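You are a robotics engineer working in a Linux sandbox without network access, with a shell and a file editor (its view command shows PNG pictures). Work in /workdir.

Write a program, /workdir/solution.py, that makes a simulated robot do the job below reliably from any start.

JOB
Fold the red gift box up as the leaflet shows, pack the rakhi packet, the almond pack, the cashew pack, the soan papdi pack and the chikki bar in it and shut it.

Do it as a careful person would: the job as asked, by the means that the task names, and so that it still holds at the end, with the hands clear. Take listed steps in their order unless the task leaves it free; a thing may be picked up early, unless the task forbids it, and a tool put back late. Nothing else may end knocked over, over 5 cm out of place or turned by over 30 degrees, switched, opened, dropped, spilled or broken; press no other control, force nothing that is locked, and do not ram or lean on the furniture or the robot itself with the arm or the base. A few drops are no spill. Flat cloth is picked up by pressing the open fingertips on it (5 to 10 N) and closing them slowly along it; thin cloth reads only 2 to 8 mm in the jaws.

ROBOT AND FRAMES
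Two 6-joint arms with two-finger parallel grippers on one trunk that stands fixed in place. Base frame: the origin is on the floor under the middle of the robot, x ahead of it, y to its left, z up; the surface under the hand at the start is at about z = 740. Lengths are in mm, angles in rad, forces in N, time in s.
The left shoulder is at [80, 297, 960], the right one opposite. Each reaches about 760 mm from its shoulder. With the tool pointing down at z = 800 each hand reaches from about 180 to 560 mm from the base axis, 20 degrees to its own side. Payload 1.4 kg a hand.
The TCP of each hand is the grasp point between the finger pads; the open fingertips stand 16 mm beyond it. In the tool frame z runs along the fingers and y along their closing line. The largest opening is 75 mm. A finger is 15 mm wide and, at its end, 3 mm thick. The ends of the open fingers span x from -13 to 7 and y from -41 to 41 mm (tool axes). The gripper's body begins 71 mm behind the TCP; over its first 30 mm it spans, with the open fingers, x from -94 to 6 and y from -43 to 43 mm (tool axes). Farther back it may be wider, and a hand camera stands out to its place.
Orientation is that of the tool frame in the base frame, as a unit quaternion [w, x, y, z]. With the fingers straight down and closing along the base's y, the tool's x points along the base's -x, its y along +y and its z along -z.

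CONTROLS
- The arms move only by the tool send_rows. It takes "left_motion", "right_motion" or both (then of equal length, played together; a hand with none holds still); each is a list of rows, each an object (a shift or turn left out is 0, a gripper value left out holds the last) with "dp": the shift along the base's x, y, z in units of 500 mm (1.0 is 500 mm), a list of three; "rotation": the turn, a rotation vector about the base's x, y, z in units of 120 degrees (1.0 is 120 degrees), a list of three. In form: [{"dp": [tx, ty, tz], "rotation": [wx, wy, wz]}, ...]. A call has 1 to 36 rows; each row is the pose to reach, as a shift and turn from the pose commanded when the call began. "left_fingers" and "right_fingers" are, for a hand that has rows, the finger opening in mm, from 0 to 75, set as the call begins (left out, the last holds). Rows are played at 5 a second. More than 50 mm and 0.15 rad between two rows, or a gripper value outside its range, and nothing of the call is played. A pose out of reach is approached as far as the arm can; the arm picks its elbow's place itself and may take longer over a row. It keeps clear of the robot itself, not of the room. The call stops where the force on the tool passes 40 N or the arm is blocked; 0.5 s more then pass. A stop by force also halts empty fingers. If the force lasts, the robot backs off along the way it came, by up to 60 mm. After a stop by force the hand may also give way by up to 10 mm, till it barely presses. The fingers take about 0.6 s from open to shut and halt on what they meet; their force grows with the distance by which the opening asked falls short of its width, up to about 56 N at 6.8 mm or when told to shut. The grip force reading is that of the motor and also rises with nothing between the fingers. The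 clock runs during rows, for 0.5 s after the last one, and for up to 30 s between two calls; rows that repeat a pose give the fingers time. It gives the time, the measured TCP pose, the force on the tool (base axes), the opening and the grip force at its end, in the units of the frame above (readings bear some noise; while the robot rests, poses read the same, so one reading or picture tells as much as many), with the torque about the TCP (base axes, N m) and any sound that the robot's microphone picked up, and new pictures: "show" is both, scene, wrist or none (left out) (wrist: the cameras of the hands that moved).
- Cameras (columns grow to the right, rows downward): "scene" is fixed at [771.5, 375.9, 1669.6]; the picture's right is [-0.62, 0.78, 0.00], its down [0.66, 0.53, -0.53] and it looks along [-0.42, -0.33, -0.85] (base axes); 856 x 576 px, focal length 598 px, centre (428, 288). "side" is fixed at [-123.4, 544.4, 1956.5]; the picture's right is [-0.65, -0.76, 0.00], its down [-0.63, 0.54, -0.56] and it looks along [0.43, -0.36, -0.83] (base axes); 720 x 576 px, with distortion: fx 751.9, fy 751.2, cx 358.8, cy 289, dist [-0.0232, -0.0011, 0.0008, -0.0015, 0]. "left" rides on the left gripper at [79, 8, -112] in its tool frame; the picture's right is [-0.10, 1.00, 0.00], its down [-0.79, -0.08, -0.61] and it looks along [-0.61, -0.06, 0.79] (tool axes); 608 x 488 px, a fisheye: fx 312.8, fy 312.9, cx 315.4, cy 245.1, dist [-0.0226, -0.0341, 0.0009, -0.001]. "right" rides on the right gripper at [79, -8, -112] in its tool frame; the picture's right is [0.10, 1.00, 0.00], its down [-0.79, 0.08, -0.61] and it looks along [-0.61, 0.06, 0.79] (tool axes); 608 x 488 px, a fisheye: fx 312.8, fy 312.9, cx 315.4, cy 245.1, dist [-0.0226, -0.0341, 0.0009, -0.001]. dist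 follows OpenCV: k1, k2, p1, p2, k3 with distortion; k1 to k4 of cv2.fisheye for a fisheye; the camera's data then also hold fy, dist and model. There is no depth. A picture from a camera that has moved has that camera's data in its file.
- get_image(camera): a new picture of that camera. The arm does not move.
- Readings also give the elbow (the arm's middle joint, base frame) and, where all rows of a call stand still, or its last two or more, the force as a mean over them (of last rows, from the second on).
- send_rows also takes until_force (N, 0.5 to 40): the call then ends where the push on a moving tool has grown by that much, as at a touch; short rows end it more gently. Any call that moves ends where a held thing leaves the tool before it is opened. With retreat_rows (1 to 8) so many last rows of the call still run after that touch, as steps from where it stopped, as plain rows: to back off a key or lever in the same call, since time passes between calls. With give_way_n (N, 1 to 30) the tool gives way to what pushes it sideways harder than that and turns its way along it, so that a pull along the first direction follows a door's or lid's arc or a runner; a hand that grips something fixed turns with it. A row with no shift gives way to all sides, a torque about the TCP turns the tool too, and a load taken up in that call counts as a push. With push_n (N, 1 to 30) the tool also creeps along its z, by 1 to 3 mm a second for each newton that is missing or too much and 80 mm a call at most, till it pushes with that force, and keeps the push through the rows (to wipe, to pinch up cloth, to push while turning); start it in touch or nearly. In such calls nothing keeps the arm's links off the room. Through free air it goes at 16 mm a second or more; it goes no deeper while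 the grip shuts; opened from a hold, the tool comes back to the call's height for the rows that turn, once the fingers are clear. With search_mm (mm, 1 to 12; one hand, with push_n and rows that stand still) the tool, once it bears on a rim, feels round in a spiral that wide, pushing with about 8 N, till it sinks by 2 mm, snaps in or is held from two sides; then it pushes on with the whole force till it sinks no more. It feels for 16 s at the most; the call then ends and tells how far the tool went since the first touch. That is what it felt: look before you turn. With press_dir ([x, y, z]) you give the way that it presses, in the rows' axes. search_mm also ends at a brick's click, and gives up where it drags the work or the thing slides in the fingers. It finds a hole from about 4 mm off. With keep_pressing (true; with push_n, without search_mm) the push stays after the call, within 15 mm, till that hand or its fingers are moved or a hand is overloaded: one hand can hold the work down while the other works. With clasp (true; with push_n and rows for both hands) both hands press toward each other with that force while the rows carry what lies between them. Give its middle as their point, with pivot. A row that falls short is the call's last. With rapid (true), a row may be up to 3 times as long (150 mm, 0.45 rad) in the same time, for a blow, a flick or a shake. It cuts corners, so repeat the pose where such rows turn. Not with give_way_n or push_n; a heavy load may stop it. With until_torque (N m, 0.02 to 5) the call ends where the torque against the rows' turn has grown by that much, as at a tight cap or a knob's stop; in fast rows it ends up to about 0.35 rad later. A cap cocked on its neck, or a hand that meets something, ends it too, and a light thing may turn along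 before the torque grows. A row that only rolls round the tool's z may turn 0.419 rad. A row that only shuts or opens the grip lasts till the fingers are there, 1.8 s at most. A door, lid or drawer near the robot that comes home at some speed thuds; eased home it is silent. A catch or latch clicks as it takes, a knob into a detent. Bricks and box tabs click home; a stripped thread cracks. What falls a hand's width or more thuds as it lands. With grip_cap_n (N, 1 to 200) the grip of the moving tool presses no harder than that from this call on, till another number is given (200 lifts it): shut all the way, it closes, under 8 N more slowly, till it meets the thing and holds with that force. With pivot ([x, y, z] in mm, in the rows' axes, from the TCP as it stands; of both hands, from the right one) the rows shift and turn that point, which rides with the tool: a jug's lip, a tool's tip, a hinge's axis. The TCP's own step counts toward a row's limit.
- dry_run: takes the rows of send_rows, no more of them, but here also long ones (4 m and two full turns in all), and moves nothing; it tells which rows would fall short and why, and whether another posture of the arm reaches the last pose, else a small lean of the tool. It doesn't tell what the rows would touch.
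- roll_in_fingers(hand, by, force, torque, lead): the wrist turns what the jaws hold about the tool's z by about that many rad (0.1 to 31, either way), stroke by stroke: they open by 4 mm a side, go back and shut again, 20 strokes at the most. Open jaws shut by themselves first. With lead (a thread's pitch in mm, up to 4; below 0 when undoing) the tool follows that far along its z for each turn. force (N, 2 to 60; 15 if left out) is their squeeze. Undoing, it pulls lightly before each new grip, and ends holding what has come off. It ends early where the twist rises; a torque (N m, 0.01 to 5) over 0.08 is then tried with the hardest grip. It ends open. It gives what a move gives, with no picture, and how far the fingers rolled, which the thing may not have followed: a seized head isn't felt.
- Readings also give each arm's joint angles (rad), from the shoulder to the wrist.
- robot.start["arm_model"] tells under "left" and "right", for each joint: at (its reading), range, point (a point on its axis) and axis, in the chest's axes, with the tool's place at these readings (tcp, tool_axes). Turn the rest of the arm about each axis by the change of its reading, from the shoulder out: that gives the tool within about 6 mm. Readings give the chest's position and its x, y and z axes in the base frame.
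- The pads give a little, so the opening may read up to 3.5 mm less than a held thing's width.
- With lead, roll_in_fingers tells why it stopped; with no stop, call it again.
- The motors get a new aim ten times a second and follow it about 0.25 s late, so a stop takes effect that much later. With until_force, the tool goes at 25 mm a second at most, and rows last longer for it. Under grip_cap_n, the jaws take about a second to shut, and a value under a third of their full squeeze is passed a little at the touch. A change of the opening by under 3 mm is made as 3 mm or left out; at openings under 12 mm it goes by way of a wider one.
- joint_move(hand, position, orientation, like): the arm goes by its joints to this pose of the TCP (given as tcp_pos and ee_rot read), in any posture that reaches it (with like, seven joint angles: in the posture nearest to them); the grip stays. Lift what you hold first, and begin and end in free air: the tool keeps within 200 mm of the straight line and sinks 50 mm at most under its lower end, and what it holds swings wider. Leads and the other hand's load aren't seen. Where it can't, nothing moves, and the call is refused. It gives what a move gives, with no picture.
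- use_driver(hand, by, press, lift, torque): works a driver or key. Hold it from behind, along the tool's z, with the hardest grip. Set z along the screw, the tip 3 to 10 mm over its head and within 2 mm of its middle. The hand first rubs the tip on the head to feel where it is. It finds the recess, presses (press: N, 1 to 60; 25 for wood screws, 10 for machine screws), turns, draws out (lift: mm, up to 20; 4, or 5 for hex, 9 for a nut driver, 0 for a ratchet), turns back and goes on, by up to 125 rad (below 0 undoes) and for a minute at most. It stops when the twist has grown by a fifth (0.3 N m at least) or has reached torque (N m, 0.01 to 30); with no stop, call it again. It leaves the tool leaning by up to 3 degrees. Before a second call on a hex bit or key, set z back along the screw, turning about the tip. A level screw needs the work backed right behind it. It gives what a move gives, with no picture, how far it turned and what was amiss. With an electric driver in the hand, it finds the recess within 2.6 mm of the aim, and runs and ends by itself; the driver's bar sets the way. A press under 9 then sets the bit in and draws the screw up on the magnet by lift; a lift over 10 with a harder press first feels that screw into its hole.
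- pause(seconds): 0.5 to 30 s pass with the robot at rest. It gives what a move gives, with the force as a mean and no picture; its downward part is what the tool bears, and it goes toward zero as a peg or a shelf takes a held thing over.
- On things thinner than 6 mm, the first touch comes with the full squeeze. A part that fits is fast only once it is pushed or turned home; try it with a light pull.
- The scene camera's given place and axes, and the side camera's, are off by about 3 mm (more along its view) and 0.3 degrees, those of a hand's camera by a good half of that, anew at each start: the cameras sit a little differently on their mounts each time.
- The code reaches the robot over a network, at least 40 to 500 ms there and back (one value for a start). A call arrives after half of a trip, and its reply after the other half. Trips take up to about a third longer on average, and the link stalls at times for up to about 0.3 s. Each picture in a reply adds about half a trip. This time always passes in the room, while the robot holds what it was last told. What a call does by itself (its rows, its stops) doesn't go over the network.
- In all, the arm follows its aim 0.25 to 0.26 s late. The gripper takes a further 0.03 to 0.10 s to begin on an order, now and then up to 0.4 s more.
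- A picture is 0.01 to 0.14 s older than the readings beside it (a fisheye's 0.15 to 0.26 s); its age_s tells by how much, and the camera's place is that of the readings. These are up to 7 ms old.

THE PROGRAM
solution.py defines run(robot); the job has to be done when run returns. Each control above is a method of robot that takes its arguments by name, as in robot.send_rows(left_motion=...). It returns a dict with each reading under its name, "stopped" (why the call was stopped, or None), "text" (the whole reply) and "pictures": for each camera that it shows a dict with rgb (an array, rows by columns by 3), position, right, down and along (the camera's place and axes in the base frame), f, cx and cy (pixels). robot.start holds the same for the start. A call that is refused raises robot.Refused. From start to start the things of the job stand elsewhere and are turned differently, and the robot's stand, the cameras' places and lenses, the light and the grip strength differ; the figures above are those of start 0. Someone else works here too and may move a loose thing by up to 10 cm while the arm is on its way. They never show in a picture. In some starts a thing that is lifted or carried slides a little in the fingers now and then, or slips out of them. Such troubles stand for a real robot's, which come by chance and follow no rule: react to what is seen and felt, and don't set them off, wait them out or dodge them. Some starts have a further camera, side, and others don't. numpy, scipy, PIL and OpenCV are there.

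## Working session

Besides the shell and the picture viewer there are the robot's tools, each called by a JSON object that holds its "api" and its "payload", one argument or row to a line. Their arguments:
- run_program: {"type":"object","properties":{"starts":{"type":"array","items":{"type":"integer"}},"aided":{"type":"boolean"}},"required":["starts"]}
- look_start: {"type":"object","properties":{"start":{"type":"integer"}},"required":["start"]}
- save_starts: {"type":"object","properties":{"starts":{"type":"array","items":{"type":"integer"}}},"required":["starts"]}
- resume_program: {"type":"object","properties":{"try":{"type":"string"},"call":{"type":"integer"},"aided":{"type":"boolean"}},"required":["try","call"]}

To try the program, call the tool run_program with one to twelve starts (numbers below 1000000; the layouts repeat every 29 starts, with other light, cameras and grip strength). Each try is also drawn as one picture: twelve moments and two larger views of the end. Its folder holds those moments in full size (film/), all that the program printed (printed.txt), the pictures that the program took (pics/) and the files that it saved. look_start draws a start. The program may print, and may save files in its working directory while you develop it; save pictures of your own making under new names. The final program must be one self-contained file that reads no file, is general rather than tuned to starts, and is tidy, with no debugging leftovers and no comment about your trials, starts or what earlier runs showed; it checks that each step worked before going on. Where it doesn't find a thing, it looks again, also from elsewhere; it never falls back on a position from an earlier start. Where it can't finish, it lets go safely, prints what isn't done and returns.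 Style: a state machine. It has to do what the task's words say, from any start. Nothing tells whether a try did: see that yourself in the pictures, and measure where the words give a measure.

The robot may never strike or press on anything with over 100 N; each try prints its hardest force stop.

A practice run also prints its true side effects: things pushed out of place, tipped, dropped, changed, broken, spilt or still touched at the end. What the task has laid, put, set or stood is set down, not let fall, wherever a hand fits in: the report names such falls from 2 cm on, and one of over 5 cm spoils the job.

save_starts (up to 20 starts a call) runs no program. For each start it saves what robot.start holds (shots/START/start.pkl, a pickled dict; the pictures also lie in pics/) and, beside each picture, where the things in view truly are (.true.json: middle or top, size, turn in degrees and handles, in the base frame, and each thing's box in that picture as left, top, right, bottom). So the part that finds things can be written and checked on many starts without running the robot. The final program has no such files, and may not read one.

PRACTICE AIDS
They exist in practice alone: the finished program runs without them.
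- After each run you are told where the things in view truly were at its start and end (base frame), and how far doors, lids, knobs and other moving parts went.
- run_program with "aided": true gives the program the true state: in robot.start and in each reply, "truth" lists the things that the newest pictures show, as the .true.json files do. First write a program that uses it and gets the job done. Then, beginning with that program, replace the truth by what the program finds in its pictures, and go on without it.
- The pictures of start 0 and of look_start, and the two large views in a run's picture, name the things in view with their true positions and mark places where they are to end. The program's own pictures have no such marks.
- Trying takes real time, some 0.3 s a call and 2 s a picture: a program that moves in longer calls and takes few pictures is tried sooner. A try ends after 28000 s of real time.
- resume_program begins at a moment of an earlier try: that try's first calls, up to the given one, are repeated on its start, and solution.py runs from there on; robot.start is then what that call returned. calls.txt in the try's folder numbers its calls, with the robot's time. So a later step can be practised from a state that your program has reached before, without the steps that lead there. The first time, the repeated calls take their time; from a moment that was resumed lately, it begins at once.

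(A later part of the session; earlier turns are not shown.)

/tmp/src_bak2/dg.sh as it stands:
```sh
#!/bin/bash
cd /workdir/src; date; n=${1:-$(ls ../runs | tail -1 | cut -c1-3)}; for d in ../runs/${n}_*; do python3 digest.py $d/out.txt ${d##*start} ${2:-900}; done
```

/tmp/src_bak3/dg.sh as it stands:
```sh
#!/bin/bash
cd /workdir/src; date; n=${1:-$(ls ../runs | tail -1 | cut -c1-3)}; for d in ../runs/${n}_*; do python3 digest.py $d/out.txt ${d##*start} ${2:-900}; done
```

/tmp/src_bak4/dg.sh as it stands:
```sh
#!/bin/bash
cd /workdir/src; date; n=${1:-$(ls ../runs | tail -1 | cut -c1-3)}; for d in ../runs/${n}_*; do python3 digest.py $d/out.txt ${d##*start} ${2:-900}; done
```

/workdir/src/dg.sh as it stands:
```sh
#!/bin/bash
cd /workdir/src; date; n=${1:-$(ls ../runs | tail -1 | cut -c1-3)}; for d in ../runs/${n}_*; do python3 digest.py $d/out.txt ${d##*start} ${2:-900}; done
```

{"api": "run_program", "payload": {
  "starts": [32,35,38,39,42,44,46,48],
  "aided": true
}}

```text
start 32: the program ran to its end; ended at 825 s after 428 calls; force stops 0; side effects: none; picture: runs/059_start32/film.png
truly, at the start (base frame, mm): red gift box middle [471.0, 51.0, 741.0], turned -168.0 degrees; rakhi packet middle [327.0, 381.0, 748.0], turned 61.0 degrees; red gift box inside top [471.0, 49.0, 743.0], turned -168.0 degrees; almond pack middle [468.0, 396.0, 750.0], turned 22.0 degrees; cashew pack middle [441.0, 301.0, 750.0], turned -155.0 degrees; soan papdi pack middle [593.0, 425.0, 750.0], turned 56.0 degrees; chikki bar middle [511.0, -354.0, 748.0], turned 160.0 degrees; red gift box right lid wing middle [401.0, -193.0, 741.0], turned to 0.0 degrees (shut 90.0, open 0.0); red gift box lid flap middle [536.0, -267.0, 741.0], turned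 to 0.0 degrees (shut 90.0, open 0.0); red gift box lid middle [515.0, -166.0, 741.0], turned to 0.0 degrees (shut 90.0, open 0.0); red gift box right back ear middle [368.0, -85.0, 741.0], turned to 0.0 degrees (shut 90.0, open 0.0); red gift box back wall middle [493.0, -60.0, 741.0], turned to -0.0 degrees (shut 90.0, open 0.0)
truly, at the end (base frame, mm): red gift box wall top middle [380.0, 135.0, 795.0], turned to 81.7 degrees (shut 90.0, open 0.0); red gift box front wall middle [380.0, 138.0, 768.0], turned to 89.5 degrees (shut 90.0, open 0.0); red gift box inner wall middle [380.0, 131.0, 769.0], turned to 97.4 degrees (shut 90.0, open 0.0); red gift box lid flap middle [381.0, 127.0, 771.0], turned to 86.9 degrees (shut 90.0, open 0.0); red gift box lid middle [385.0, 44.0, 794.0], turned to 92.9 degrees (shut 90.0, open 0.0); red gift box right side middle [283.0, 46.0, 768.0], turned to 89.8 degrees (shut 90.0, open 0.0); red gift box right lid wing middle [289.0, 43.0, 773.0], turned to 93.1 degrees (shut 90.0, open 0.0); red gift box right back ear middle [317.0, -36.0, 768.0], turned to 89.5 degrees (shut 90.0, open 0.0); red gift box back wall middle [389.0, -36.0, 768.0], turned to 87.7 degrees (shut 90.0, open 0.0); red gift box left lid wing middle [480.0, 53.0, 773.0], turned to 95.0 degrees (shut 90.0, open 0.0); red gift box left side middle [486.0, 57.0, 768.0], turned to 89.6 degrees (shut 90.0, open 0.0)
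truly, parts that move: red gift box right lid wing turns from 90 (shut) to 0 (open) degrees: 0 at the start, 0 to 172 on the way, 93.1 at the end; red gift box lid flap turns from 90 (shut) to 0 (open) degrees: 0 at the start, 0 to 150.3 on the way, 86.9 at the end; red gift box lid turns from 90 (shut) to 0 (open) degrees: 0 at the start, -1.3 to 93.8 on the way, 92.9 at the end; red gift box right back ear turns from 90 (shut) to 0 (open) degrees: 0 at the start, -78.5 to 172 on the way, 89.5 at the end; red gift box back wall turns from 90 (shut) to 0 (open) degrees: -0 at the start, -2.5 to 90.5 on the way, 87.7 at the end; red gift box right front ear turns from 90 (shut) to 0 (open) degrees: -0 at the start, -78.8 to 169.5 on the way, 89.6 at the end; red gift box front wall turns from 90 (shut) to 0 (open) degrees: -0 at the start, -0.3 to 90.5 on the way, 89.5 at the end; red gift box right side turns from 90 (shut) to 0 (open) degrees: 0 at the start, 0 to 161.6 on the way, 89.8 at the end
The box is folded, packed and shut.

start 35: the program ran to its end; ended at 861 s after 415 calls; force stops 0; side effects: none; picture: runs/059_start35/film.png
truly, at the start (base frame, mm): red gift box middle [408.0, 64.0, 741.0], turned 173.0 degrees; rakhi packet middle [564.0, 270.0, 748.0], turned -96.0 degrees; red gift box inside top [408.0, 62.0, 743.0], turned 173.0 degrees; almond pack middle [342.0, 358.0, 750.0], turned 127.0 degrees; cashew pack middle [659.0, 236.0, 750.0], turned -14.0 degrees; soan papdi pack middle [456.0, 421.0, 750.0], turned 147.0 degrees; chikki bar middle [420.0, -424.0, 748.0], turned -81.0 degrees; red gift box right front ear middle [293.0, 191.0, 741.0], turned to -0.0 degrees (shut 90.0, open 0.0); red gift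 box inner wall middle [428.0, 236.0, 741.0], turned to -0.0 degrees (shut 90.0, open 0.0); red gift box wall top middle [424.0, 206.0, 741.0], turned to -0.0 degrees (shut 90.0, open 0.0); red gift box lid flap middle [371.0, -258.0, 741.0], turned to 0.0 degrees (shut 90.0, open 0.0); red gift box front wall middle [421.0, 177.0, 741.0], turned to -0.0 degrees (shut 90.0, open 0.0); red gift box right side middle [281.0, 79.0, 741.0], turned to 0.0 degrees (shut 90.0, open 0.0); red gift box right lid wing middle [265.0, -146.0, 741.0], turned to 0.0 degrees (shut 90.0, open 0.0); red gift box lid middle [383.0, -156.0, 741.0], turned to 0.0 degrees (shut 90.0, open 0.0); red gift box left front ear middle [548.0, 161.0, 741.0], turned to -0.0 degrees (shut 90.0, open 0.0)
truly, at the end (base frame, mm): red gift box middle [382.0, 70.0, 741.0], turned -176.0 degrees; red gift box wall top middle [376.0, 153.0, 795.0], turned to 81.0 degrees (shut 90.0, open 0.0); red gift box front wall middle [376.0, 156.0, 768.0], turned to 89.5 degrees (shut 90.0, open 0.0); red gift box inner wall middle [377.0, 149.0, 769.0], turned to 98.1 degrees (shut 90.0, open 0.0); red gift box lid flap middle [377.0, 145.0, 771.0], turned to 87.1 degrees (shut 90.0, open 0.0); red gift box lid middle [382.0, 63.0, 794.0], turned to 92.7 degrees (shut 90.0, open 0.0); red gift box right lid wing middle [286.0, 60.0, 773.0], turned to 92.7 degrees (shut 90.0, open 0.0); red gift box right side middle [280.0, 63.0, 768.0], turned to 89.7 degrees (shut 90.0, open 0.0); red gift box left lid wing middle [477.0, 72.0, 773.0], turned to 95.6 degrees (shut 90.0, open 0.0); red gift box left side middle [483.0, 77.0, 768.0], turned to 89.7 degrees (shut 90.0, open 0.0); red gift box right back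 ear middle [315.0, -18.0, 768.0], turned to 89.5 degrees (shut 90.0, open 0.0); red gift box back wall middle [388.0, -18.0, 768.0], turned to 87.7 degrees (shut 90.0, open 0.0)
truly, parts that move: red gift box right front ear turns from 90 (shut) to 0 (open) degrees: -0 at the start, -78.8 to 167.7 on the way, 89.6 at the end; red gift box inner wall turns from 90 (shut) to 0 (open) degrees: -0 at the start, -0 to 108 on the way, 98.1 at the end; red gift box wall top turns from 90 (shut) to 0 (open) degrees: -0 at the start, -0 to 97.1 on the way, 81 at the end; red gift box lid flap turns from 90 (shut) to 0 (open) degrees: 0 at the start, 0 to 156.3 on the way, 87.1 at the end; red gift box front wall turns from 90 (shut) to 0 (open) degrees: -0 at the start, -0.3 to 90.5 on the way, 89.5 at the end; red gift box right side turns from 90 (shut) to 0 (open) degrees: 0 at the start, 0 to 161.6 on the way, 89.7 at the end; red gift box right lid wing turns from 90 (shut) to 0 (open) degrees: 0 at the start, 0 to 172 on the way, 92.7 at the end; red gift box lid turns from 90 (shut) to 0 (open) degrees: 0 at the start, -1.4 to 93.8 on the way, 92.7 at the end
The box is folded, packed and shut.

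start 38: the program ran to its end; ended at 1034 s after 541 calls; force stops 0; side effects: none; picture: runs/059_start38/film.png
truly, at the start (base frame, mm): red gift box middle [505.0, 154.0, 741.0], turned -175.0 degrees; rakhi packet middle [477.0, 357.0, 751.0], turned -43.0 degrees; red gift box inside top [505.0, 152.0, 743.0], turned -175.0 degrees; almond pack middle [462.0, 487.0, 750.0], turned 60.0 degrees; cashew pack middle [766.0, 411.0, 750.0], turned 24.0 degrees; soan papdi pack middle [655.0, 414.0, 750.0], turned -145.0 degrees; chikki bar middle [678.0, -257.0, 748.0], turned 119.0 degrees; red gift box right back ear middle [387.0, 31.0, 741.0], turned to 0.0 degrees (shut 90.0, open 0.0); red gift box right lid wing middle [406.0, -80.0, 741.0], turned to 0.0 degrees (shut 90.0, open 0.0); red gift box right side middle [377.0, 143.0, 741.0], turned to 0.0 degrees (shut 90.0, open 0.0); red gift box right front ear middle [368.0, 255.0, 741.0], turned to -0.0 degrees (shut 90.0, open 0.0); red gift box back wall middle [514.0, 41.0, 741.0], turned to 0.0 degrees (shut 90.0, open 0.0); red gift box lid middle [523.0, -67.0, 741.0], turned to 0.0 degrees (shut 90.0, open 0.0); red gift box inner wall middle [491.0, 326.0, 741.0], turned to 0.0 degrees (shut 90.0, open 0.0); red gift box wall top middle [493.0, 296.0, 741.0], turned to -0.0 degrees (shut 90.0, open 0.0); red gift box front wall middle [496.0, 266.0, 741.0], turned to -0.0 degrees (shut 90.0, open 0.0)
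truly, at the end (base frame, mm): red gift box middle [402.0, 46.0, 741.0], turned 180.0 degrees; rakhi packet middle [398.0, 3.0, 751.0], turned 0.0 degrees; red gift box inside top [402.0, 44.0, 743.0], turned 180.0 degrees; almond pack middle [442.0, 71.0, 753.0], turned 0.0 degrees; cashew pack middle [773.0, 412.0, 750.0], turned 24.0 degrees; soan papdi pack middle [655.0, 414.0, 750.0], turned -145.0 degrees; chikki bar middle [653.0, -321.0, 748.0], turned -180.0 degrees; red gift box lid flap middle [401.0, -245.0, 828.0], turned to 79.5 degrees (shut 90.0, open 0.0); red gift box right lid wing middle [305.0, -166.0, 803.0], turned to 92.9 degrees (shut 90.0, open 0.0); red gift box lid middle [401.0, -169.0, 782.0], turned to -1.3 degrees (shut 90.0, open 0.0); red gift box wall top middle [402.0, 129.0, 794.0], turned to 92.2 degrees (shut 90.0, open 0.0); red gift box left lid wing middle [496.0, -167.0, 803.0], turned to 95.4 degrees (shut 90.0, open 0.0); red gift box front wall middle [402.0, 133.0, 768.0], turned to 89.5 degrees (shut 90.0, open 0.0); red gift box inner wall middle [402.0, 125.0, 768.0], turned to 87.1 degrees (shut 90.0, open 0.0); red gift box back wall middle [401.0, -66.0, 750.0], turned to 18.2 degrees (shut 90.0, open 0.0); red gift box right back ear middle [329.0, -38.0, 768.0], turned to 88.1 degrees (shut 90.0, open 0.0)
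truly, parts that move: red gift box right back ear turns from 90 (shut) to 0 (open) degrees: 0 at the start, -78.9 to 171.8 on the way, 88.1 at the end; red gift box right lid wing turns from 90 (shut) to 0 (open) degrees: 0 at the start, 0 to 172 on the way, 92.9 at the end; red gift box right side turns from 90 (shut) to 0 (open) degrees: 0 at the start, -0.2 to 161.7 on the way, 89.4 at the end; red gift box right front ear turns from 90 (shut) to 0 (open) degrees: -0 at the start, -78.5 to 170.8 on the way, 89.6 at the end; red gift box back wall turns from 90 (shut) to 0 (open) degrees: 0 at the start, -4.4 to 18.2 on the way, 18.2 at the end; red gift box lid turns from 90 (shut) to 0 (open) degrees: 0 at the start, -1.3 to 4 on the way, -1.3 at the end; red gift box inner wall turns from 90 (shut) to 0 (open) degrees: 0 at the start, -0.3 to 109 on the way, 87.1 at the end; red gift box wall top turns from 90 (shut) to 0 (open) degrees: -0 at the start, -0 to 97.5 on the way, 92.2 at the end
Trouble: stopped in row 6 (left hand): the arm was blocked (hand on something outside); the commanded pose is now the measured one
Trouble: stopped in row 6 (left hand): the arm was blocked (hand on something outside); the commanded pose is now the measured one
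Trouble: stopped in row 6 (left hand): the arm was blocked (hand on something outside); the commanded pose is now the measured one
Trouble: stopped in row 6 (left hand): the arm was blocked (hand on something outside); the commanded pose is now the measured one
Trouble: stopped in row 6 (left hand): the arm was blocked (hand on something outside); the commanded pose is now the measured one
Trouble: stopped in row 6 (left hand): the arm was blocked (hand on something outside); the commanded pose is now the measured one
Trouble: stopped in row 6 (left hand): the arm was blocked (hand on something outside); the commanded pose is now the measured one
Not done: shutting the lid, packing the cashew pack, packing the soan papdi pack, packing the chikki bar

start 39: the program ran to its end; ended at 842 s after 447 calls; force stops 0; side effects: none; picture: runs/059_start39/film.png
truly, at the start (base frame, mm): red gift box middle [482.0, 2.0, 741.0], turned 169.0 degrees; rakhi packet middle [415.0, 275.0, 748.0], turned -87.0 degrees; red gift box inside top [481.0, 0.0, 743.0], turned 169.0 degrees; almond pack middle [443.0, 381.0, 750.0], turned -19.0 degrees; cashew pack middle [498.0, 270.0, 750.0], turned 142.0 degrees; soan papdi pack middle [628.0, 300.0, 750.0], turned -95.0 degrees; chikki bar middle [649.0, -441.0, 748.0], turned -111.0 degrees; red gift box right back ear middle [335.0, -84.0, 741.0], turned to 0.0 degrees (shut 90.0, open 0.0); red gift box right side middle [356.0, 27.0, 741.0], turned to 0.0 degrees (shut 90.0, open 0.0); red gift box right lid wing middle [323.0, -196.0, 741.0], turned to 0.0 degrees (shut 90.0, open 0.0); red gift box back wall middle [460.0, -109.0, 741.0], turned to -0.0 degrees (shut 90.0, open 0.0); red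 gift box right front ear middle [378.0, 137.0, 741.0], turned to -0.0 degrees (shut 90.0, open 0.0); red gift box lid middle [440.0, -215.0, 741.0], turned to -0.0 degrees (shut 90.0, open 0.0); red gift box front wall middle [503.0, 113.0, 741.0], turned to -0.0 degrees (shut 90.0, open 0.0); red gift box lid flap middle [420.0, -317.0, 741.0], turned to 0.0 degrees (shut 90.0, open 0.0); red gift box wall top middle [509.0, 143.0, 741.0], turned to -0.0 degrees (shut 90.0, open 0.0)
truly, at the end (base frame, mm): red gift box wall top middle [406.0, 135.0, 795.0], turned to 82.0 degrees (shut 90.0, open 0.0); red gift box front wall middle [406.0, 138.0, 768.0], turned to 89.5 degrees (shut 90.0, open 0.0); red gift box inner wall middle [406.0, 131.0, 769.0], turned to 97.1 degrees (shut 90.0, open 0.0); red gift box lid flap middle [406.0, 127.0, 768.0], turned to 86.0 degrees (shut 90.0, open 0.0); red gift box right side middle [302.0, 54.0, 768.0], turned to 89.7 degrees (shut 90.0, open 0.0); red gift box right lid wing middle [308.0, 50.0, 772.0], turned to 92.5 degrees (shut 90.0, open 0.0); red gift box lid middle [404.0, 45.0, 792.0], turned to 93.8 degrees (shut 90.0, open 0.0); red gift box right back ear middle [329.0, -30.0, 768.0], turned to 89.5 degrees (shut 90.0, open 0.0); red gift box back wall middle [401.0, -36.0, 768.0], turned to 87.7 degrees (shut 90.0, open 0.0); red gift box left lid wing middle [499.0, 45.0, 772.0], turned to 94.8 degrees (shut 90.0, open 0.0); red gift box left side middle [505.0, 49.0, 768.0], turned to 89.7 degrees (shut 90.0, open 0.0)
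truly, parts that move: red gift box right back ear turns from 90 (shut) to 0 (open) degrees: 0 at the start, -76.6 to 170.8 on the way, 89.5 at the end; red gift box right side turns from 90 (shut) to 0 (open) degrees: 0 at the start, -0.1 to 161.3 on the way, 89.7 at the end; red gift box right lid wing turns from 90 (shut) to 0 (open) degrees: 0 at the start, 0 to 172 on the way, 92.5 at the end; red gift box back wall turns from 90 (shut) to 0 (open) degrees: -0 at the start, -5.5 to 90.5 on the way, 87.7 at the end; red gift box right front ear turns from 90 (shut) to 0 (open) degrees: -0 at the start, -78.8 to 170 on the way, 89.6 at the end; red gift box lid turns from 90 (shut) to 0 (open) degrees: -0 at the start, -1.5 to 94 on the way, 93.8 at the end; red gift box front wall turns from 90 (shut) to 0 (open) degrees: -0 at the start, -0.3 to 90.5 on the way, 89.5 at the end; red gift box lid flap turns from 90 (shut) to 0 (open) degrees: 0 at the start, 0 to 153.2 on the way, 86 at the end
The box is folded, packed and shut.

start 42: the program ran to its end; ended at 1028 s after 505 calls; force stops 0; side effects: none; picture: runs/059_start42/film.png
truly, at the start (base frame, mm): red gift box middle [525.0, 55.0, 741.0], turned 149.0 degrees; rakhi packet middle [400.0, 338.0, 748.0], turned -105.0 degrees; red gift box inside top [525.0, 53.0, 743.0], turned 149.0 degrees; almond pack middle [651.0, 414.0, 750.0], turned 43.0 degrees; cashew pack middle [538.0, 356.0, 750.0], turned -1.0 degrees; soan papdi pack middle [699.0, 310.0, 750.0], turned 164.0 degrees; chikki bar middle [586.0, -294.0, 748.0], turned 106.0 degrees; red gift box lid flap middle [356.0, -222.0, 741.0], turned to 0.0 degrees (shut 90.0, open 0.0); red gift box lid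 middle [410.0, -134.0, 741.0], turned to -0.0 degrees (shut 90.0, open 0.0); red gift box left lid wing middle [508.0, -198.0, 741.0], turned to 0.0 degrees (shut 90.0, open 0.0); red gift box right lid wing middle [308.0, -76.0, 741.0], turned to 0.0 degrees (shut 90.0, open 0.0)
truly, at the end (base frame, mm): red gift box middle [408.0, 46.0, 741.0], turned 180.0 degrees; red gift box wall top middle [408.0, 130.0, 795.0], turned to 81.4 degrees (shut 90.0, open 0.0); red gift box front wall middle [408.0, 133.0, 768.0], turned to 89.5 degrees (shut 90.0, open 0.0); red gift box lid flap middle [408.0, 122.0, 775.0], turned to 88.3 degrees (shut 90.0, open 0.0); red gift box inner wall middle [408.0, 126.0, 769.0], turned to 97.7 degrees (shut 90.0, open 0.0); red gift box right back ear middle [336.0, -37.0, 768.0], turned to 89.5 degrees (shut 90.0, open 0.0); red gift box right lid wing middle [312.0, 43.0, 776.0], turned to 92.9 degrees (shut 90.0, open 0.0); red gift box right side middle [306.0, 47.0, 768.0], turned to 89.6 degrees (shut 90.0, open 0.0); red gift box lid middle [408.0, 39.0, 796.0], turned to 91.3 degrees (shut 90.0, open 0.0); red gift box back wall middle [408.0, -41.0, 768.0], turned to 87.5 degrees (shut 90.0, open 0.0); red gift box left lid wing middle [503.0, 43.0, 776.0], turned to 95.2 degrees (shut 90.0, open 0.0); red gift box left side middle [510.0, 46.0, 768.0], turned to 89.6 degrees (shut 90.0, open 0.0)
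truly, parts that move: red gift box lid flap turns from 90 (shut) to 0 (open) degrees: 0 at the start, 0 to 157.1 on the way, 88.3 at the end; red gift box lid turns from 90 (shut) to 0 (open) degrees: -0 at the start, -1.3 to 93.3 on the way, 91.3 at the end; red gift box left lid wing turns from 90 (shut) to 0 (open) degrees: 0 at the start, 0 to 172 on the way, 95.2 at the end; red gift box right lid wing turns from 90 (shut) to 0 (open) degrees: 0 at the start, 0 to 172 on the way, 92.9 at the end; red gift box right side turns from 90 (shut) to 0 (open) degrees: 0 at the start, 0 to 161.4 on the way, 89.6 at the end; red gift box right back ear turns from 90 (shut) to 0 (open) degrees: 0 at the start, -76 to 172 on the way, 89.5 at the end; red gift box right front ear turns from 90 (shut) to 0 (open) degrees: -0 at the start, -78.8 to 171.6 on the way, 89.6 at the end; red gift box back wall turns from 90 (shut) to 0 (open) degrees: -0 at the start, -4.5 to 90.5 on the way, 87.5 at the end
Trouble: the chikki bar is not in the fingers
Trouble: stopped in row 2 (right hand): the held thing left the tool; the commanded pose is now the measured one
Trouble: the carton does not lie as expected
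The box is folded, packed and shut.

start 44: the program ran to its end; ended at 1128 s after 501 calls; force stops 1, the hardest at 40 N; side effects: none; picture: runs/059_start44/film.png
truly, at the start (base frame, mm): red gift box middle [422.0, 10.0, 741.0], turned 143.0 degrees; rakhi packet middle [430.0, 448.0, 748.0], turned -167.0 degrees; red gift box inside top [421.0, 9.0, 743.0], turned 143.0 degrees; almond pack middle [316.0, 271.0, 750.0], turned -165.0 degrees; cashew pack middle [550.0, 387.0, 750.0], turned 90.0 degrees; soan papdi pack middle [558.0, 272.0, 750.0], turned 162.0 degrees; chikki bar middle [394.0, -396.0, 748.0], turned -143.0 degrees; red gift box lid flap middle [228.0, -250.0, 741.0], turned to 0.0 degrees (shut 90.0, open 0.0); red gift box left lid wing middle [382.0, -240.0, 741.0], turned to 0.0 degrees (shut 90.0, open 0.0); red gift box lid middle [290.0, -167.0, 741.0], turned to -0.0 degrees (shut 90.0, open 0.0); red gift box left back ear middle [457.0, -157.0, 741.0], turned to 0.0 degrees (shut 90.0, open 0.0); red gift box right lid wing middle [193.0, -100.0, 741.0], turned to 0.0 degrees (shut 90.0, open 0.0); red gift box back wall middle [354.0, -81.0, 741.0], turned to -0.0 degrees (shut 90.0, open 0.0); red gift box right back ear middle [252.0, -3.0, 741.0], turned to 0.0 degrees (shut 90.0, open 0.0); red gift box left side middle [525.0, -66.0, 741.0], turned to 0.0 degrees (shut 90.0, open 0.0)
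truly, at the end (base frame, mm): red gift box wall top middle [383.0, 131.0, 795.0], turned to 80.2 degrees (shut 90.0, open 0.0); red gift box front wall middle [383.0, 134.0, 768.0], turned to 89.6 degrees (shut 90.0, open 0.0); red gift box inner wall middle [383.0, 127.0, 770.0], turned to 98.9 degrees (shut 90.0, open 0.0); red gift box lid flap middle [383.0, 123.0, 773.0], turned to 87.5 degrees (shut 90.0, open 0.0); red gift box right lid wing middle [290.0, 41.0, 774.0], turned to 94.2 degrees (shut 90.0, open 0.0); red gift box right side middle [284.0, 44.0, 768.0], turned to 89.6 degrees (shut 90.0, open 0.0); red gift box lid middle [386.0, 40.0, 795.0], turned to 92.3 degrees (shut 90.0, open 0.0); red gift box right back ear middle [316.0, -38.0, 768.0], turned to 89.5 degrees (shut 90.0, open 0.0); red gift box back wall middle [389.0, -40.0, 768.0], turned to 87.6 degrees (shut 90.0, open 0.0); red gift box left lid wing middle [481.0, 47.0, 774.0], turned to 96.1 degrees (shut 90.0, open 0.0); red gift box left side middle [487.0, 51.0, 768.0], turned to 89.7 degrees (shut 90.0, open 0.0)
truly, parts that move: red gift box lid flap turns from 90 (shut) to 0 (open) degrees: 0 at the start, 0 to 154.4 on the way, 87.5 at the end; red gift box left lid wing turns from 90 (shut) to 0 (open) degrees: 0 at the start, 0 to 172 on the way, 96.1 at the end; red gift box lid turns from 90 (shut) to 0 (open) degrees: -0 at the start, -1.2 to 93.9 on the way, 92.3 at the end; red gift box left back ear turns from 90 (shut) to 0 (open) degrees: 0 at the start, -73.5 to 168.8 on the way, 87.8 at the end; red gift box right lid wing turns from 90 (shut) to 0 (open) degrees: 0 at the start, 0 to 172 on the way, 94.2 at the end; red gift box back wall turns from 90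 (shut) to 0 (open) degrees: -0 at the start, -4.6 to 90.5 on the way, 87.6 at the end; red gift box right back ear turns from 90 (shut) to 0 (open) degrees: 0 at the start, -78.8 to 170.4 on the way, 89.5 at the end; red gift box left side turns from 90 (shut) to 0 (open) degrees: 0 at the start, 0 to 160 on the way, 89.7 at the end
Trouble: stopped in row 4 (right hand): the force on the tool passed its limit at 40 N (the readings are from after the stop); the commanded pose is now the measured one
The box is folded, packed and shut.

start 46: the program ran to its end; ended at 998 s after 449 calls; force stops 0; side effects: none; picture: runs/059_start46/film.png
truly, at the start (base frame, mm): red gift box middle [428.0, 186.0, 742.0], turned -160.0 degrees; rakhi packet middle [499.0, 490.0, 748.0], turned 34.0 degrees; red gift box inside top [428.0, 185.0, 743.0], turned -160.0 degrees; almond pack middle [330.0, 349.0, 753.0], turned 174.0 degrees; cashew pack middle [604.0, 381.0, 750.0], turned 168.0 degrees; soan papdi pack middle [320.0, 506.0, 750.0], turned -42.0 degrees; chikki bar middle [504.0, -246.0, 748.0], turned 13.0 degrees; red gift box right back ear middle [345.0, 37.0, 741.0], turned to 0.0 degrees (shut 90.0, open 0.0); red gift box right front ear middle [269.0, 249.0, 742.0], turned to -0.0 degrees (shut 90.0, open 0.0); red gift box right side middle [307.0, 143.0, 741.0], turned to 0.0 degrees (shut 90.0, open 0.0); red gift box right lid wing middle [393.0, -65.0, 741.0], turned to 0.0 degrees (shut 90.0, open 0.0); red gift box wall top middle [379.0, 321.0, 741.0], turned to -0.0 degrees (shut 90.0, open 0.0); red gift box inner wall middle [369.0, 349.0, 741.0], turned to 0.0 degrees (shut 90.0, open 0.0); red gift box front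 wall middle [389.0, 293.0, 741.0], turned to -0.0 degrees (shut 90.0, open 0.0); red gift box back wall middle [466.0, 80.0, 741.0], turned to 0.0 degrees (shut 90.0, open 0.0); red gift box lid middle [503.0, -22.0, 741.0], turned to 0.0 degrees (shut 90.0, open 0.0)
truly, at the end (base frame, mm): red gift box wall top middle [386.0, 135.0, 795.0], turned to 81.9 degrees (shut 90.0, open 0.0); red gift box front wall middle [386.0, 139.0, 768.0], turned to 89.5 degrees (shut 90.0, open 0.0); red gift box inner wall middle [386.0, 132.0, 769.0], turned to 97.3 degrees (shut 90.0, open 0.0); red gift box lid flap middle [386.0, 127.0, 770.0], turned to 86.8 degrees (shut 90.0, open 0.0); red gift box lid middle [389.0, 45.0, 794.0], turned to 93.0 degrees (shut 90.0, open 0.0); red gift box right side middle [288.0, 48.0, 768.0], turned to 89.7 degrees (shut 90.0, open 0.0); red gift box right lid wing middle [294.0, 44.0, 773.0], turned to 93.7 degrees (shut 90.0, open 0.0); red gift box right back ear middle [320.0, -34.0, 768.0], turned to 89.5 degrees (shut 90.0, open 0.0); red gift box back wall middle [393.0, -36.0, 768.0], turned to 87.7 degrees (shut 90.0, open 0.0); red gift box left lid wing middle [484.0, 52.0, 773.0], turned to 96.2 degrees (shut 90.0, open 0.0); red gift box left side middle [491.0, 56.0, 768.0], turned to 89.8 degrees (shut 90.0, open 0.0)
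truly, parts that move: red gift box right back ear turns from 90 (shut) to 0 (open) degrees: 0 at the start, -78.9 to 168.9 on the way, 89.5 at the end; red gift box right front ear turns from 90 (shut) to 0 (open) degrees: -0 at the start, -78.8 to 172 on the way, 89.6 at the end; red gift box right side turns from 90 (shut) to 0 (open) degrees: 0 at the start, 0 to 161.7 on the way, 89.7 at the end; red gift box right lid wing turns from 90 (shut) to 0 (open) degrees: 0 at the start, 0 to 172 on the way, 93.7 at the end; red gift box wall top turns from 90 (shut) to 0 (open) degrees: -0 at the start, -0 to 97.2 on the way, 81.9 at the end; red gift box inner wall turns from 90 (shut) to 0 (open) degrees: 0 at the start, -0.5 to 110.9 on the way, 97.3 at the end; red gift box front wall turns from 90 (shut) to 0 (open) degrees: -0 at the start, -0.3 to 90.5 on the way, 89.5 at the end; red gift box back wall turns from 90 (shut) to 0 (open) degrees: 0 at the start, -2.2 to 90.5 on the way, 87.7 at the end
The box is folded, packed and shut.

start 48: the program ran to its end; ended at 1083 s after 477 calls; force stops 0; side effects: none; picture: runs/059_start48/film.png
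truly, at the start (base frame, mm): red gift box middle [517.0, 59.0, 741.0], turned 160.0 degrees; rakhi packet middle [731.0, 374.0, 748.0], turned 24.0 degrees; red gift box inside top [517.0, 58.0, 743.0], turned 160.0 degrees; almond pack middle [374.0, 275.0, 750.0], turned -126.0 degrees; cashew pack middle [547.0, 347.0, 750.0], turned 30.0 degrees; soan papdi pack middle [751.0, 206.0, 750.0], turned 4.0 degrees; chikki bar middle [399.0, -331.0, 748.0], turned -157.0 degrees; red gift box right front ear middle [436.0, 209.0, 741.0], turned to -0.0 degrees (shut 90.0, open 0.0); red gift box right side middle [397.0, 104.0, 741.0], turned to 0.0 degrees (shut 90.0, open 0.0); red gift box wall top middle [567.0, 194.0, 741.0], turned to -0.0 degrees (shut 90.0, open 0.0); red gift box front wall middle [556.0, 166.0, 741.0], turned to -0.0 degrees (shut 90.0, open 0.0); red gift box inner wall middle [577.0, 221.0, 741.0], turned to -0.0 degrees (shut 90.0, open 0.0); red gift box lid flap middle [405.0, -245.0, 741.0], turned to 0.0 degrees (shut 90.0, open 0.0); red gift box right back ear middle [358.0, -2.0, 741.0], turned to 0.0 degrees (shut 90.0, open 0.0); red gift box lid middle [441.0, -148.0, 741.0], turned to 0.0 degrees (shut 90.0, open 0.0); red gift box right lid wing middle [329.0, -111.0, 741.0], turned to 0.0 degrees (shut 90.0, open 0.0)
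truly, at the end (base frame, mm): red gift box wall top middle [384.0, 133.0, 795.0], turned to 81.9 degrees (shut 90.0, open 0.0); red gift box front wall middle [384.0, 136.0, 768.0], turned to 89.5 degrees (shut 90.0, open 0.0); red gift box inner wall middle [384.0, 129.0, 769.0], turned to 97.3 degrees (shut 90.0, open 0.0); red gift box lid flap middle [384.0, 124.0, 771.0], turned to 87.1 degrees (shut 90.0, open 0.0); red gift box lid middle [387.0, 42.0, 794.0], turned to 92.7 degrees (shut 90.0, open 0.0); red gift box right lid wing middle [292.0, 42.0, 773.0], turned to 94.9 degrees (shut 90.0, open 0.0); red gift box right side middle [286.0, 46.0, 768.0], turned to 89.8 degrees (shut 90.0, open 0.0); red gift box right back ear middle [318.0, -37.0, 768.0], turned to 89.5 degrees (shut 90.0, open 0.0); red gift box back wall middle [390.0, -38.0, 768.0], turned to 87.6 degrees (shut 90.0, open 0.0); red gift box left lid wing middle [482.0, 49.0, 773.0], turned to 96.0 degrees (shut 90.0, open 0.0); red gift box left side middle [489.0, 53.0, 768.0], turned to 89.6 degrees (shut 90.0, open 0.0)
truly, parts that move: red gift box right front ear turns from 90 (shut) to 0 (open) degrees: -0 at the start, -78.8 to 171.9 on the way, 89.6 at the end; red gift box right side turns from 90 (shut) to 0 (open) degrees: 0 at the start, 0 to 161.3 on the way, 89.8 at the end; red gift box wall top turns from 90 (shut) to 0 (open) degrees: -0 at the start, -0 to 97.2 on the way, 81.9 at the end; red gift box front wall turns from 90 (shut) to 0 (open) degrees: -0 at the start, -0.3 to 90.5 on the way, 89.5 at the end; red gift box inner wall turns from 90 (shut) to 0 (open) degrees: -0 at the start, -0.3 to 110.5 on the way, 97.3 at the end; red gift box lid flap turns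 from 90 (shut) to 0 (open) degrees: 0 at the start, 0 to 151.7 on the way, 87.1 at the end; red gift box right back ear turns from 90 (shut) to 0 (open) degrees: 0 at the start, -75.2 to 169.2 on the way, 89.5 at the end; red gift box lid turns from 90 (shut) to 0 (open) degrees: 0 at the start, -1.3 to 93.3 on the way, 92.7 at the end
The box is folded, packed and shut.
```

```bash
cd /workdir/src; ./dg.sh | cut -c1-600
```

```text
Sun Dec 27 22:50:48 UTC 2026
32 ^Kr slide slide pI pW+ pS+ fS+ dragl pS- fS- EARS sS- sS+ fFr tuck [HEARD r 3 (left held thing left the tool; the co] [STOP r 3 (left held thing left the tool; the com] [HEARD r 2 (left held thing left the tool; the co] [STOP r 2 (left held thing left the tool; the com] [HEARD r 3 (left held thing left the tool; the co] [STOP r 3 (left held thing left the tool; the com] click dragl fW+ pW- fW- pF fF fB ^Rl ^Al ^Cl ^Sl ^Kr shut OK 824
35 ^Rl slide pI pW+ pS+ fS+ dragl pS- fS- EARS sS- sS+ fFr tuck dragl fW+ pW- fW- pF fF fF fB ^Rl ^Al ^Cl ^Sl ^Kr shut OK 860
38 ^Rl drawKr ^Kr slide slide pI pW+ pS+! fS+ dragl pS- fS- EARS sS- sS+ sS- fFr tuck [HEARD r 3 (left held thing left the tool; the co] [STOP r 3 (left held thing left the tool; the com] click dragl fW+ pW- fW- pF fF fB ^Rl ^Al drawCl! [STOP r 6 (left arm was blocked (hand on somethin] [TROUBLE r 6 (left arm was blocked (hand on somet] drawCl! [STOP r 6 (left arm was blocked (hand on somethin] [TROUBLE r 6 (left arm was blocked (hand on somet] drawCl! [STOP r 6 (left arm was blocked (hand on somethin] [TROUBLE r 6 (left arm was blocked (hand on somet] drawCl! [STOP r 6 (left arm was blocked (
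39 ^Rl ^Cl slide slide pI pW+ pS+! fS+ dragl pS-! fS- EARS sS- sS+ fFr tuck dragl fW+ pW- [STOP r 6 (right arm was blocked (hand on somethi] fW- pF fF fB ^Rl ^Al ^Cl ^Sl drawKr ^Kr shut OK 841
42 ^Kr [TROUBLE the chikki bar is not in the fingers] [HEARD r 2 (right held thing left the tool; the c] [STOP r 2 (right held thing left the tool; the co] [TROUBLE r 2 (right held thing left the tool; the] ^Kr slide slide slide slide pI pW+ pS+! fS+ dragl pS- fS- EARS sS- sS+ fFr tuck [HEARD r 2 (left held thing left the tool; the co] [STOP r 2 (left held thing left the tool; the com] dragl fW+ pW- fW- pF fF fB ^Rl ^Al ^Cl drawSl drawSl ^Sl ^Kr shut [TROUBLE the carton does not lie as expected] shut OK 1027
44 ^Al slide ^Kr slide slide slide slide pI pW+ pS+ fS+ [STOP r 4 (right F 40 N (the readings are from af] [TROUBLE r 4 (right F 40 N (the readings are from] fS+ dragl pS- [STOP r 6 (left arm was blocked (hand on somethin] pS- fS- EARS sS- sS+ fFr tuck dragl fW+ pW- fW- pF fF fB ^Rl ^Al ^Cl ^Sl ^Kr shut OK 1127
46 ^Al ^Kr slide slide pI pW+ pS+ fS+ dragl pS- fS- EARS sS- sS+ fFr tuck dragl fW+ pW- fW- pF fF fB ^Rl ^Al ^Cl ^Sl ^Kr shut OK 998
48 ^Kr ^Al slide slide slide slide slide pI pW+ pS+ fS+ dragl pS- fS- EARS sS- sS+ fFr tuck dragl fW+ pW- fW- pF fF fB drawRl! drawRl! drawRl ^Rl ^Al ^Cl drawSl! ^Sl ^Kr shut OK 1083
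```

```bash
cd /workdir/runs; grep -A9 -m2 "DRAW THE CASHEW" 059_start38/out.txt | grep -v "see " | sed -E 's/ +/ /g' | cut -c1-210 | head -18; echo; grep -h -A9 "DRAW THE" 059_start48/out.txt 056_start{30,40}/out.txt | grep -E "DRAW|drawn|find_pack|press" | sed -E 's/ +/ /g; s/\[[0-9]+\.0,[^]]*\] [-0-9.]+//' | cut -c1-190 | head -26
```

```text
381 t=746 DRAW THE CASHEW PACK NEARER left score -4.92 at [-348. -361. 36.] z [0.83, 0.24, -0.5] x [0.3, -1.0, -0.0] 
382 confirm cashew pack [0. 0.8 2. ] 0.45
384 confirm cashew pack [1.3 1.3 1.2] 0.47
384 seen [ 7.6 2.2 48. ] aim [ 8.5 2.7 43.7] w 13.8 g 0.1 F [0. 1. 1.] tr 11 0.02 [402.0, 46.0, 741.0] 180.0 err [-1.3 -1.7 1. ] -0 tilt 0
385 settle left [-0.4 0.2 1.1] [-0. -0.3 0.7 -0.7 0.2 0. ]
386 STOP stopped in row 6 (left hand): the arm was blocked (hand on something outside); the commanded pose is now the measured one []
386 trail [[105.19, 0.27]]
--
407 t=794 DRAW THE CASHEW PACK NEARER left score -4.91 at [-350. -362. 36.] z [0.87, 0.0, -0.5] x [-0.0, 1.0, -0.0] 
408 confirm cashew pack [-0.8 2.1 2.8] 0.42
410 confirm cashew pack [0. 1.3 1.2] 0.47
410 seen [-9.3 -4.4 44.3] aim [-7.2 -3.3 43.8] w 14.5 g 0.1 F [-8. 2. 2.] tr 6 0.01 [402.0, 46.0, 741.0] 180.0 err [-1.4 -1.7 0.2] -1 tilt 0
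411 settle left [-0.6 -0.9 1. ] [ 0. -0.3 0.3 0.2 -0.3 0.2]
412 STOP stopped in row 6 (left hand): the arm was blocked (hand on something outside); the commanded pose is now the measured one []
412 trail [[104.47, 0.27]]

357 t=836 DRAW THE RAKHI PACKET NEARER left score -1.14 at [-346. -319. 35.] z [0.69, -0.0, -0.72] x [-0.0, 1.0, -0.0] 
358 t=844 DRAW THE RAKHI PACKET NEARER left score -1.09 at [-346. -335. 40.] z [0.69, 0.0, -0.72] x [-0.0, 1.0, -0.0] 
361 find_pack rakhi packet [718.9 461.3 752.5] 0.83 0.53
361 t=847 DRAW THE RAKHI PACKET NEARER left score -0.54 at [-336. -404. 39.] z [0.69, -0.0, -0.72] x [-0.0, 1.0, -0.0] 
366 press left 6 [2.8 1.1 4.8]
367 drawn [-123.2 51.3 3.4] aim [-116. 51.7 8.5] w 14.0 g 0.0 F [ 4. -2. 4.] tr 71 0.22  err [109.9 1.3 3.8] 0 tilt 0
413 t=951 DRAW THE SOAN PAPDI PACK NEARER left score -1.62 at [-355. -151. 38.] z [0.79, 0.0, -0.62] x [-0.0, -1.0, -0.0] 
418 press left 6 [-5.5 1.1 7.5]
419 drawn [ 53.7 121.4 4.7] aim [ 51.1 116.3 10. ] w 14.0 g 0.1 F [-1. -3. 5.] tr 75 0.23  err [112.4 -41. 2.2] -0 tilt 0
333 t=820 DRAW THE CASHEW PACK NEARER left score -1.56 at [-317. -178. 38.] z [0.67, -0.19, -0.72] x [-0.3, -1.0, -0.0] 
338 press left 6 [-0.2 -0.3 6.2]
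339 drawn [131.3 -3.1 4.2] aim [127. -3.5 10. ] w 13.4 g 0.0 F [-4. 0. 5.] tr 68 0.21  err [107.2 35.1 0.5] -0 tilt 0
410 t=946 DRAW THE RAKHI PACKET NEARER left score -0.63 at [-318. -229. 35.] z [0.69, 0.0, -0.72] x [-0.0, 1.0, -0.0] 
415 press left 6 [-4.2 0. 9.4]
416 drawn [-50.1 117.6 3. ] aim [-49.6 116.9 8.5] w 13.9 g 0.0 F [ 1. -4. 6.] tr 72 0.22  err [ 86.4 -67.2 0. ] 4 tilt 1
```

```bash
cd /workdir/runs; sed -n '/PICK UP THE CHIKKI/,+30p' 059_start42/out.txt | head -24 | grep -v "see " | sed -E 's/ +/ /g' | cut -c1-200; echo; grep -A32 -m1 "SHUT THE LID" 059_start42/out.txt | grep -vE "settle" | sed -E 's/ +/ /g; s/(side|fore|aft|top|inner|front)[+-]?=[-0-9/]+ //g' | cut -c1-170 | head -26; echo; grep -A8 "FOLD THE SIDE+" 059_start44/out.txt | grep -v "see " | sed -E 's/ +/ /g' | cut -c1-200
```

```text
8 t=15 PICK UP THE CHIKKI BAR right score 1.50 at [-234. 267. 20.] z [0.05, -0.17, -0.98] x [0.3, -0.9, 0.2] 
8 t=15 SET DOWN THE CHIKKI BAR right score 1.45 at [-148. 422. 20.] z [-0.17, 0.0, -0.98] x [-1.0, 0.0, 0.2] 
9 confirm chikki bar [ 1.9 -0.8 3.5] 0.56
9 seen [ 2.1 0.4 30. ] aim [ 1.9 3.3 30.6] w 64.0 g 0.1 F [-0. -0. 0.] tr 3 0.02 [525.0, 55.0, 741.0] 149.0 err [ 0.2 -9.8 4. ] -0 tilt 0
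10 settle right [ 0.1 0.5 -1.8] [-0. -0.1 0.6 -0.6 0.2 -0.2]
12 grip [ 2.6 1.4 -8.6] aim [ 1.6 0. -5. ] w 39.7 g 14.0 F [1. 4. 0.] tr 3 0.00 [525.0, 55.0, 741.0] 149.0 err [ 3.2 -8.8 3. ] -0 tilt 0
13 TROUBLE the chikki bar is not in the fingers
13 CK SIDES [526. 47.] 148 
14 HEARD stopped in row 2 (right hand): the held thing left the tool; the commanded pose is now the measured one
14 STOP stopped in row 2 (right hand): the held thing left the tool; the commanded pose is now the measured one []
14 trail [[1.07, 0.01]]
14 TROUBLE stopped in row 2 (right hand): the held thing left the tool; the commanded pose is now the measured one
14 CK SIDES [526. 47.] 148 
18 resync left [0. 0. 0.]
22 resync right [-1.6 0.6 -6.8]

451 t=914 SHUT THE LID right score 1.87 at [ -0. 319. 55.] z [0.0, 0.64, -0.77] x [-1.0, 0.0, 0.0] | left score 1.92 at [ -0. -101. 53.] z [-0.0, -0.59, -0.81] x [-1.0, 0
453 see left 150/172 [-3.2 -6.8] -0.4 fore+=82/90
454 see left 148/169 [-3.2 -6.7] -0.4 fore+=82/90
455 stop [ 2.8 -1.4 40.7] aim [ 3. -0. 40.] w 0.0 g 40.7 F [-0. 0. 1.] tr 7 0.02 [409.0, 47.0, 741.0] 180.0 
458 ajar [-102.4 -3.7 99. ] aim [-97.2 -0. 98.2] w 0.0 g 39.5 F [ 1. -1. 3.] tr 16 0.05 back=90 lid=64 flap=81 wing+=93 wing-=96 [409.0, 49.0, 741.0] 180.0 
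459 see left 29/58 LOW [-3.2 -8.7] -0.4 fore+=82/90
460 see scene 12/12 [-4.3 -7.7] -0.3 fore+=82/90
461 see side 23/30 [-4.2 -7.4] -0.4 fore+=82/90
461 TROUBLE the carton does not lie as expected
461 CK SHUT [405. 42.] 180 back=89 lid=64 flap=80 wing+=93 wing-=95
464 see left 49/58 [-4.3 -7.6] -0.4 inner=89/98
465 see left 26/30 [-3.2 -7.6] -0.4 inner=89/98
466 see left 16/28 LOW [-3.5 -7.4] -0.4 inner=89/98
467 see right 14/39 LOW [-2.5 -7.4] -0.4 back=90/48 lid=64/36 fore+=82/90
468 see right 13/20 [ 15.1 -14.6] 0.5 back=90/48 lid=65/36
469 see right 6/16 LOW [ 15.1 -14.6] 0.5 back=90/48 lid=65/36
470 see scene 0/0 [ 15.1 -14.6] 0.5 back=90/48 lid=65/36
471 see side 10/17 LOW [18.9 -9.4] -3.5 back=90/48 lid=65/36
471 find_carton [134, 74, 39]
471 scan back 89 -> back=40 lid=60 0.795
471 scan lid 60 -> lid=55 0.004
471 scan back 40 -> back=40 0.0
471 scan lid 60 -> lid=55 0.004
471 CK SHUT [407. 36.] 180 back=42 lid=51 flap=80 wing+=91 wing-=95
474 see left 111/135 [ -3.7 -10.7] 0.1 lid=43/36
475 see left 107/116 [-2.9 -8.5] 0.3 lid=41/36

116 t=268 FOLD THE SIDE+ right score 1.29 at [131. 61. 23.] z [0.16, 0.5, -0.85] x [0.1, -0.9, -0.5] | left score 0.83 at [ -7. -65. 19.] z [-0.24, -0.4, -0.88] x [-0.5, -0.8, 0.5] gap 39
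119 press left 24 [-3.1 0.9 28. ]
120 settle right [-0.3 -0.2 -0.7] [ 0.1 0.2 -0.2 0.3 -0.1 -0. ]
121 STOP stopped in row 4 (right hand): the force on the tool passed its limit at 40 N (the readings are from after the stop); the commanded pose is now the measured one []
121 trail [[37.83, 0.12]]
121 TROUBLE stopped in row 4 (right hand): the force on the tool passed its limit at 40 N (the readings are from after the stop); the commanded pose is now the measured one
121 CK SIDES [417. 24.] 179 top=2 inner=7 side+=10 wing+=13
--
135 t=310 FOLD THE SIDE+ left score 1.20 at [131. -61. 23.] z [0.14, -0.5, -0.85] x [0.1, 0.9, -0.5] | right score 0.84 at [-7. 64. 19.] z [-0.35, 0.31, -0.88] x [-0.7, 0.6, 0.5] gap 44
138 press right 24 [-1. -0.7 25.1]
139 settle left [0. 2.9 0.1] [ 0.9 0. -0.1 0.7 -1.1 1.1]
140 settle left [-1.6 0.7 -0.7] [ 0. 0.1 0. 0.2 -0.2 -0. ]
141 hook [ 48.4 -59.1 -2.4] aim [ 51.5 -57.9 -1.3] w 74.8 g 1.9 F [4. 0. 1.] tr 32 0.12 side+=8 [415.0, 23.0, 741.0] 179.0 
142 sweep [ 14.2 -58.2 39.9] aim [ 6. -57.9 40.3] w 75.0 g 1.7 F [ 4. -1. 1.] tr 41 0.16 side+=71 [415.0, 23.0, 741.0] 178.0 
143 sweep [-45. -59.9 11.4] aim [-38.6 -57.9 12.9] w 74.8 g 1.4 F [ 9. -2. 26.] tr 47 0.17 side+=162 fore+=-78 aft+=-78 [415.0, 23.0, 741.0] 178.0 
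```

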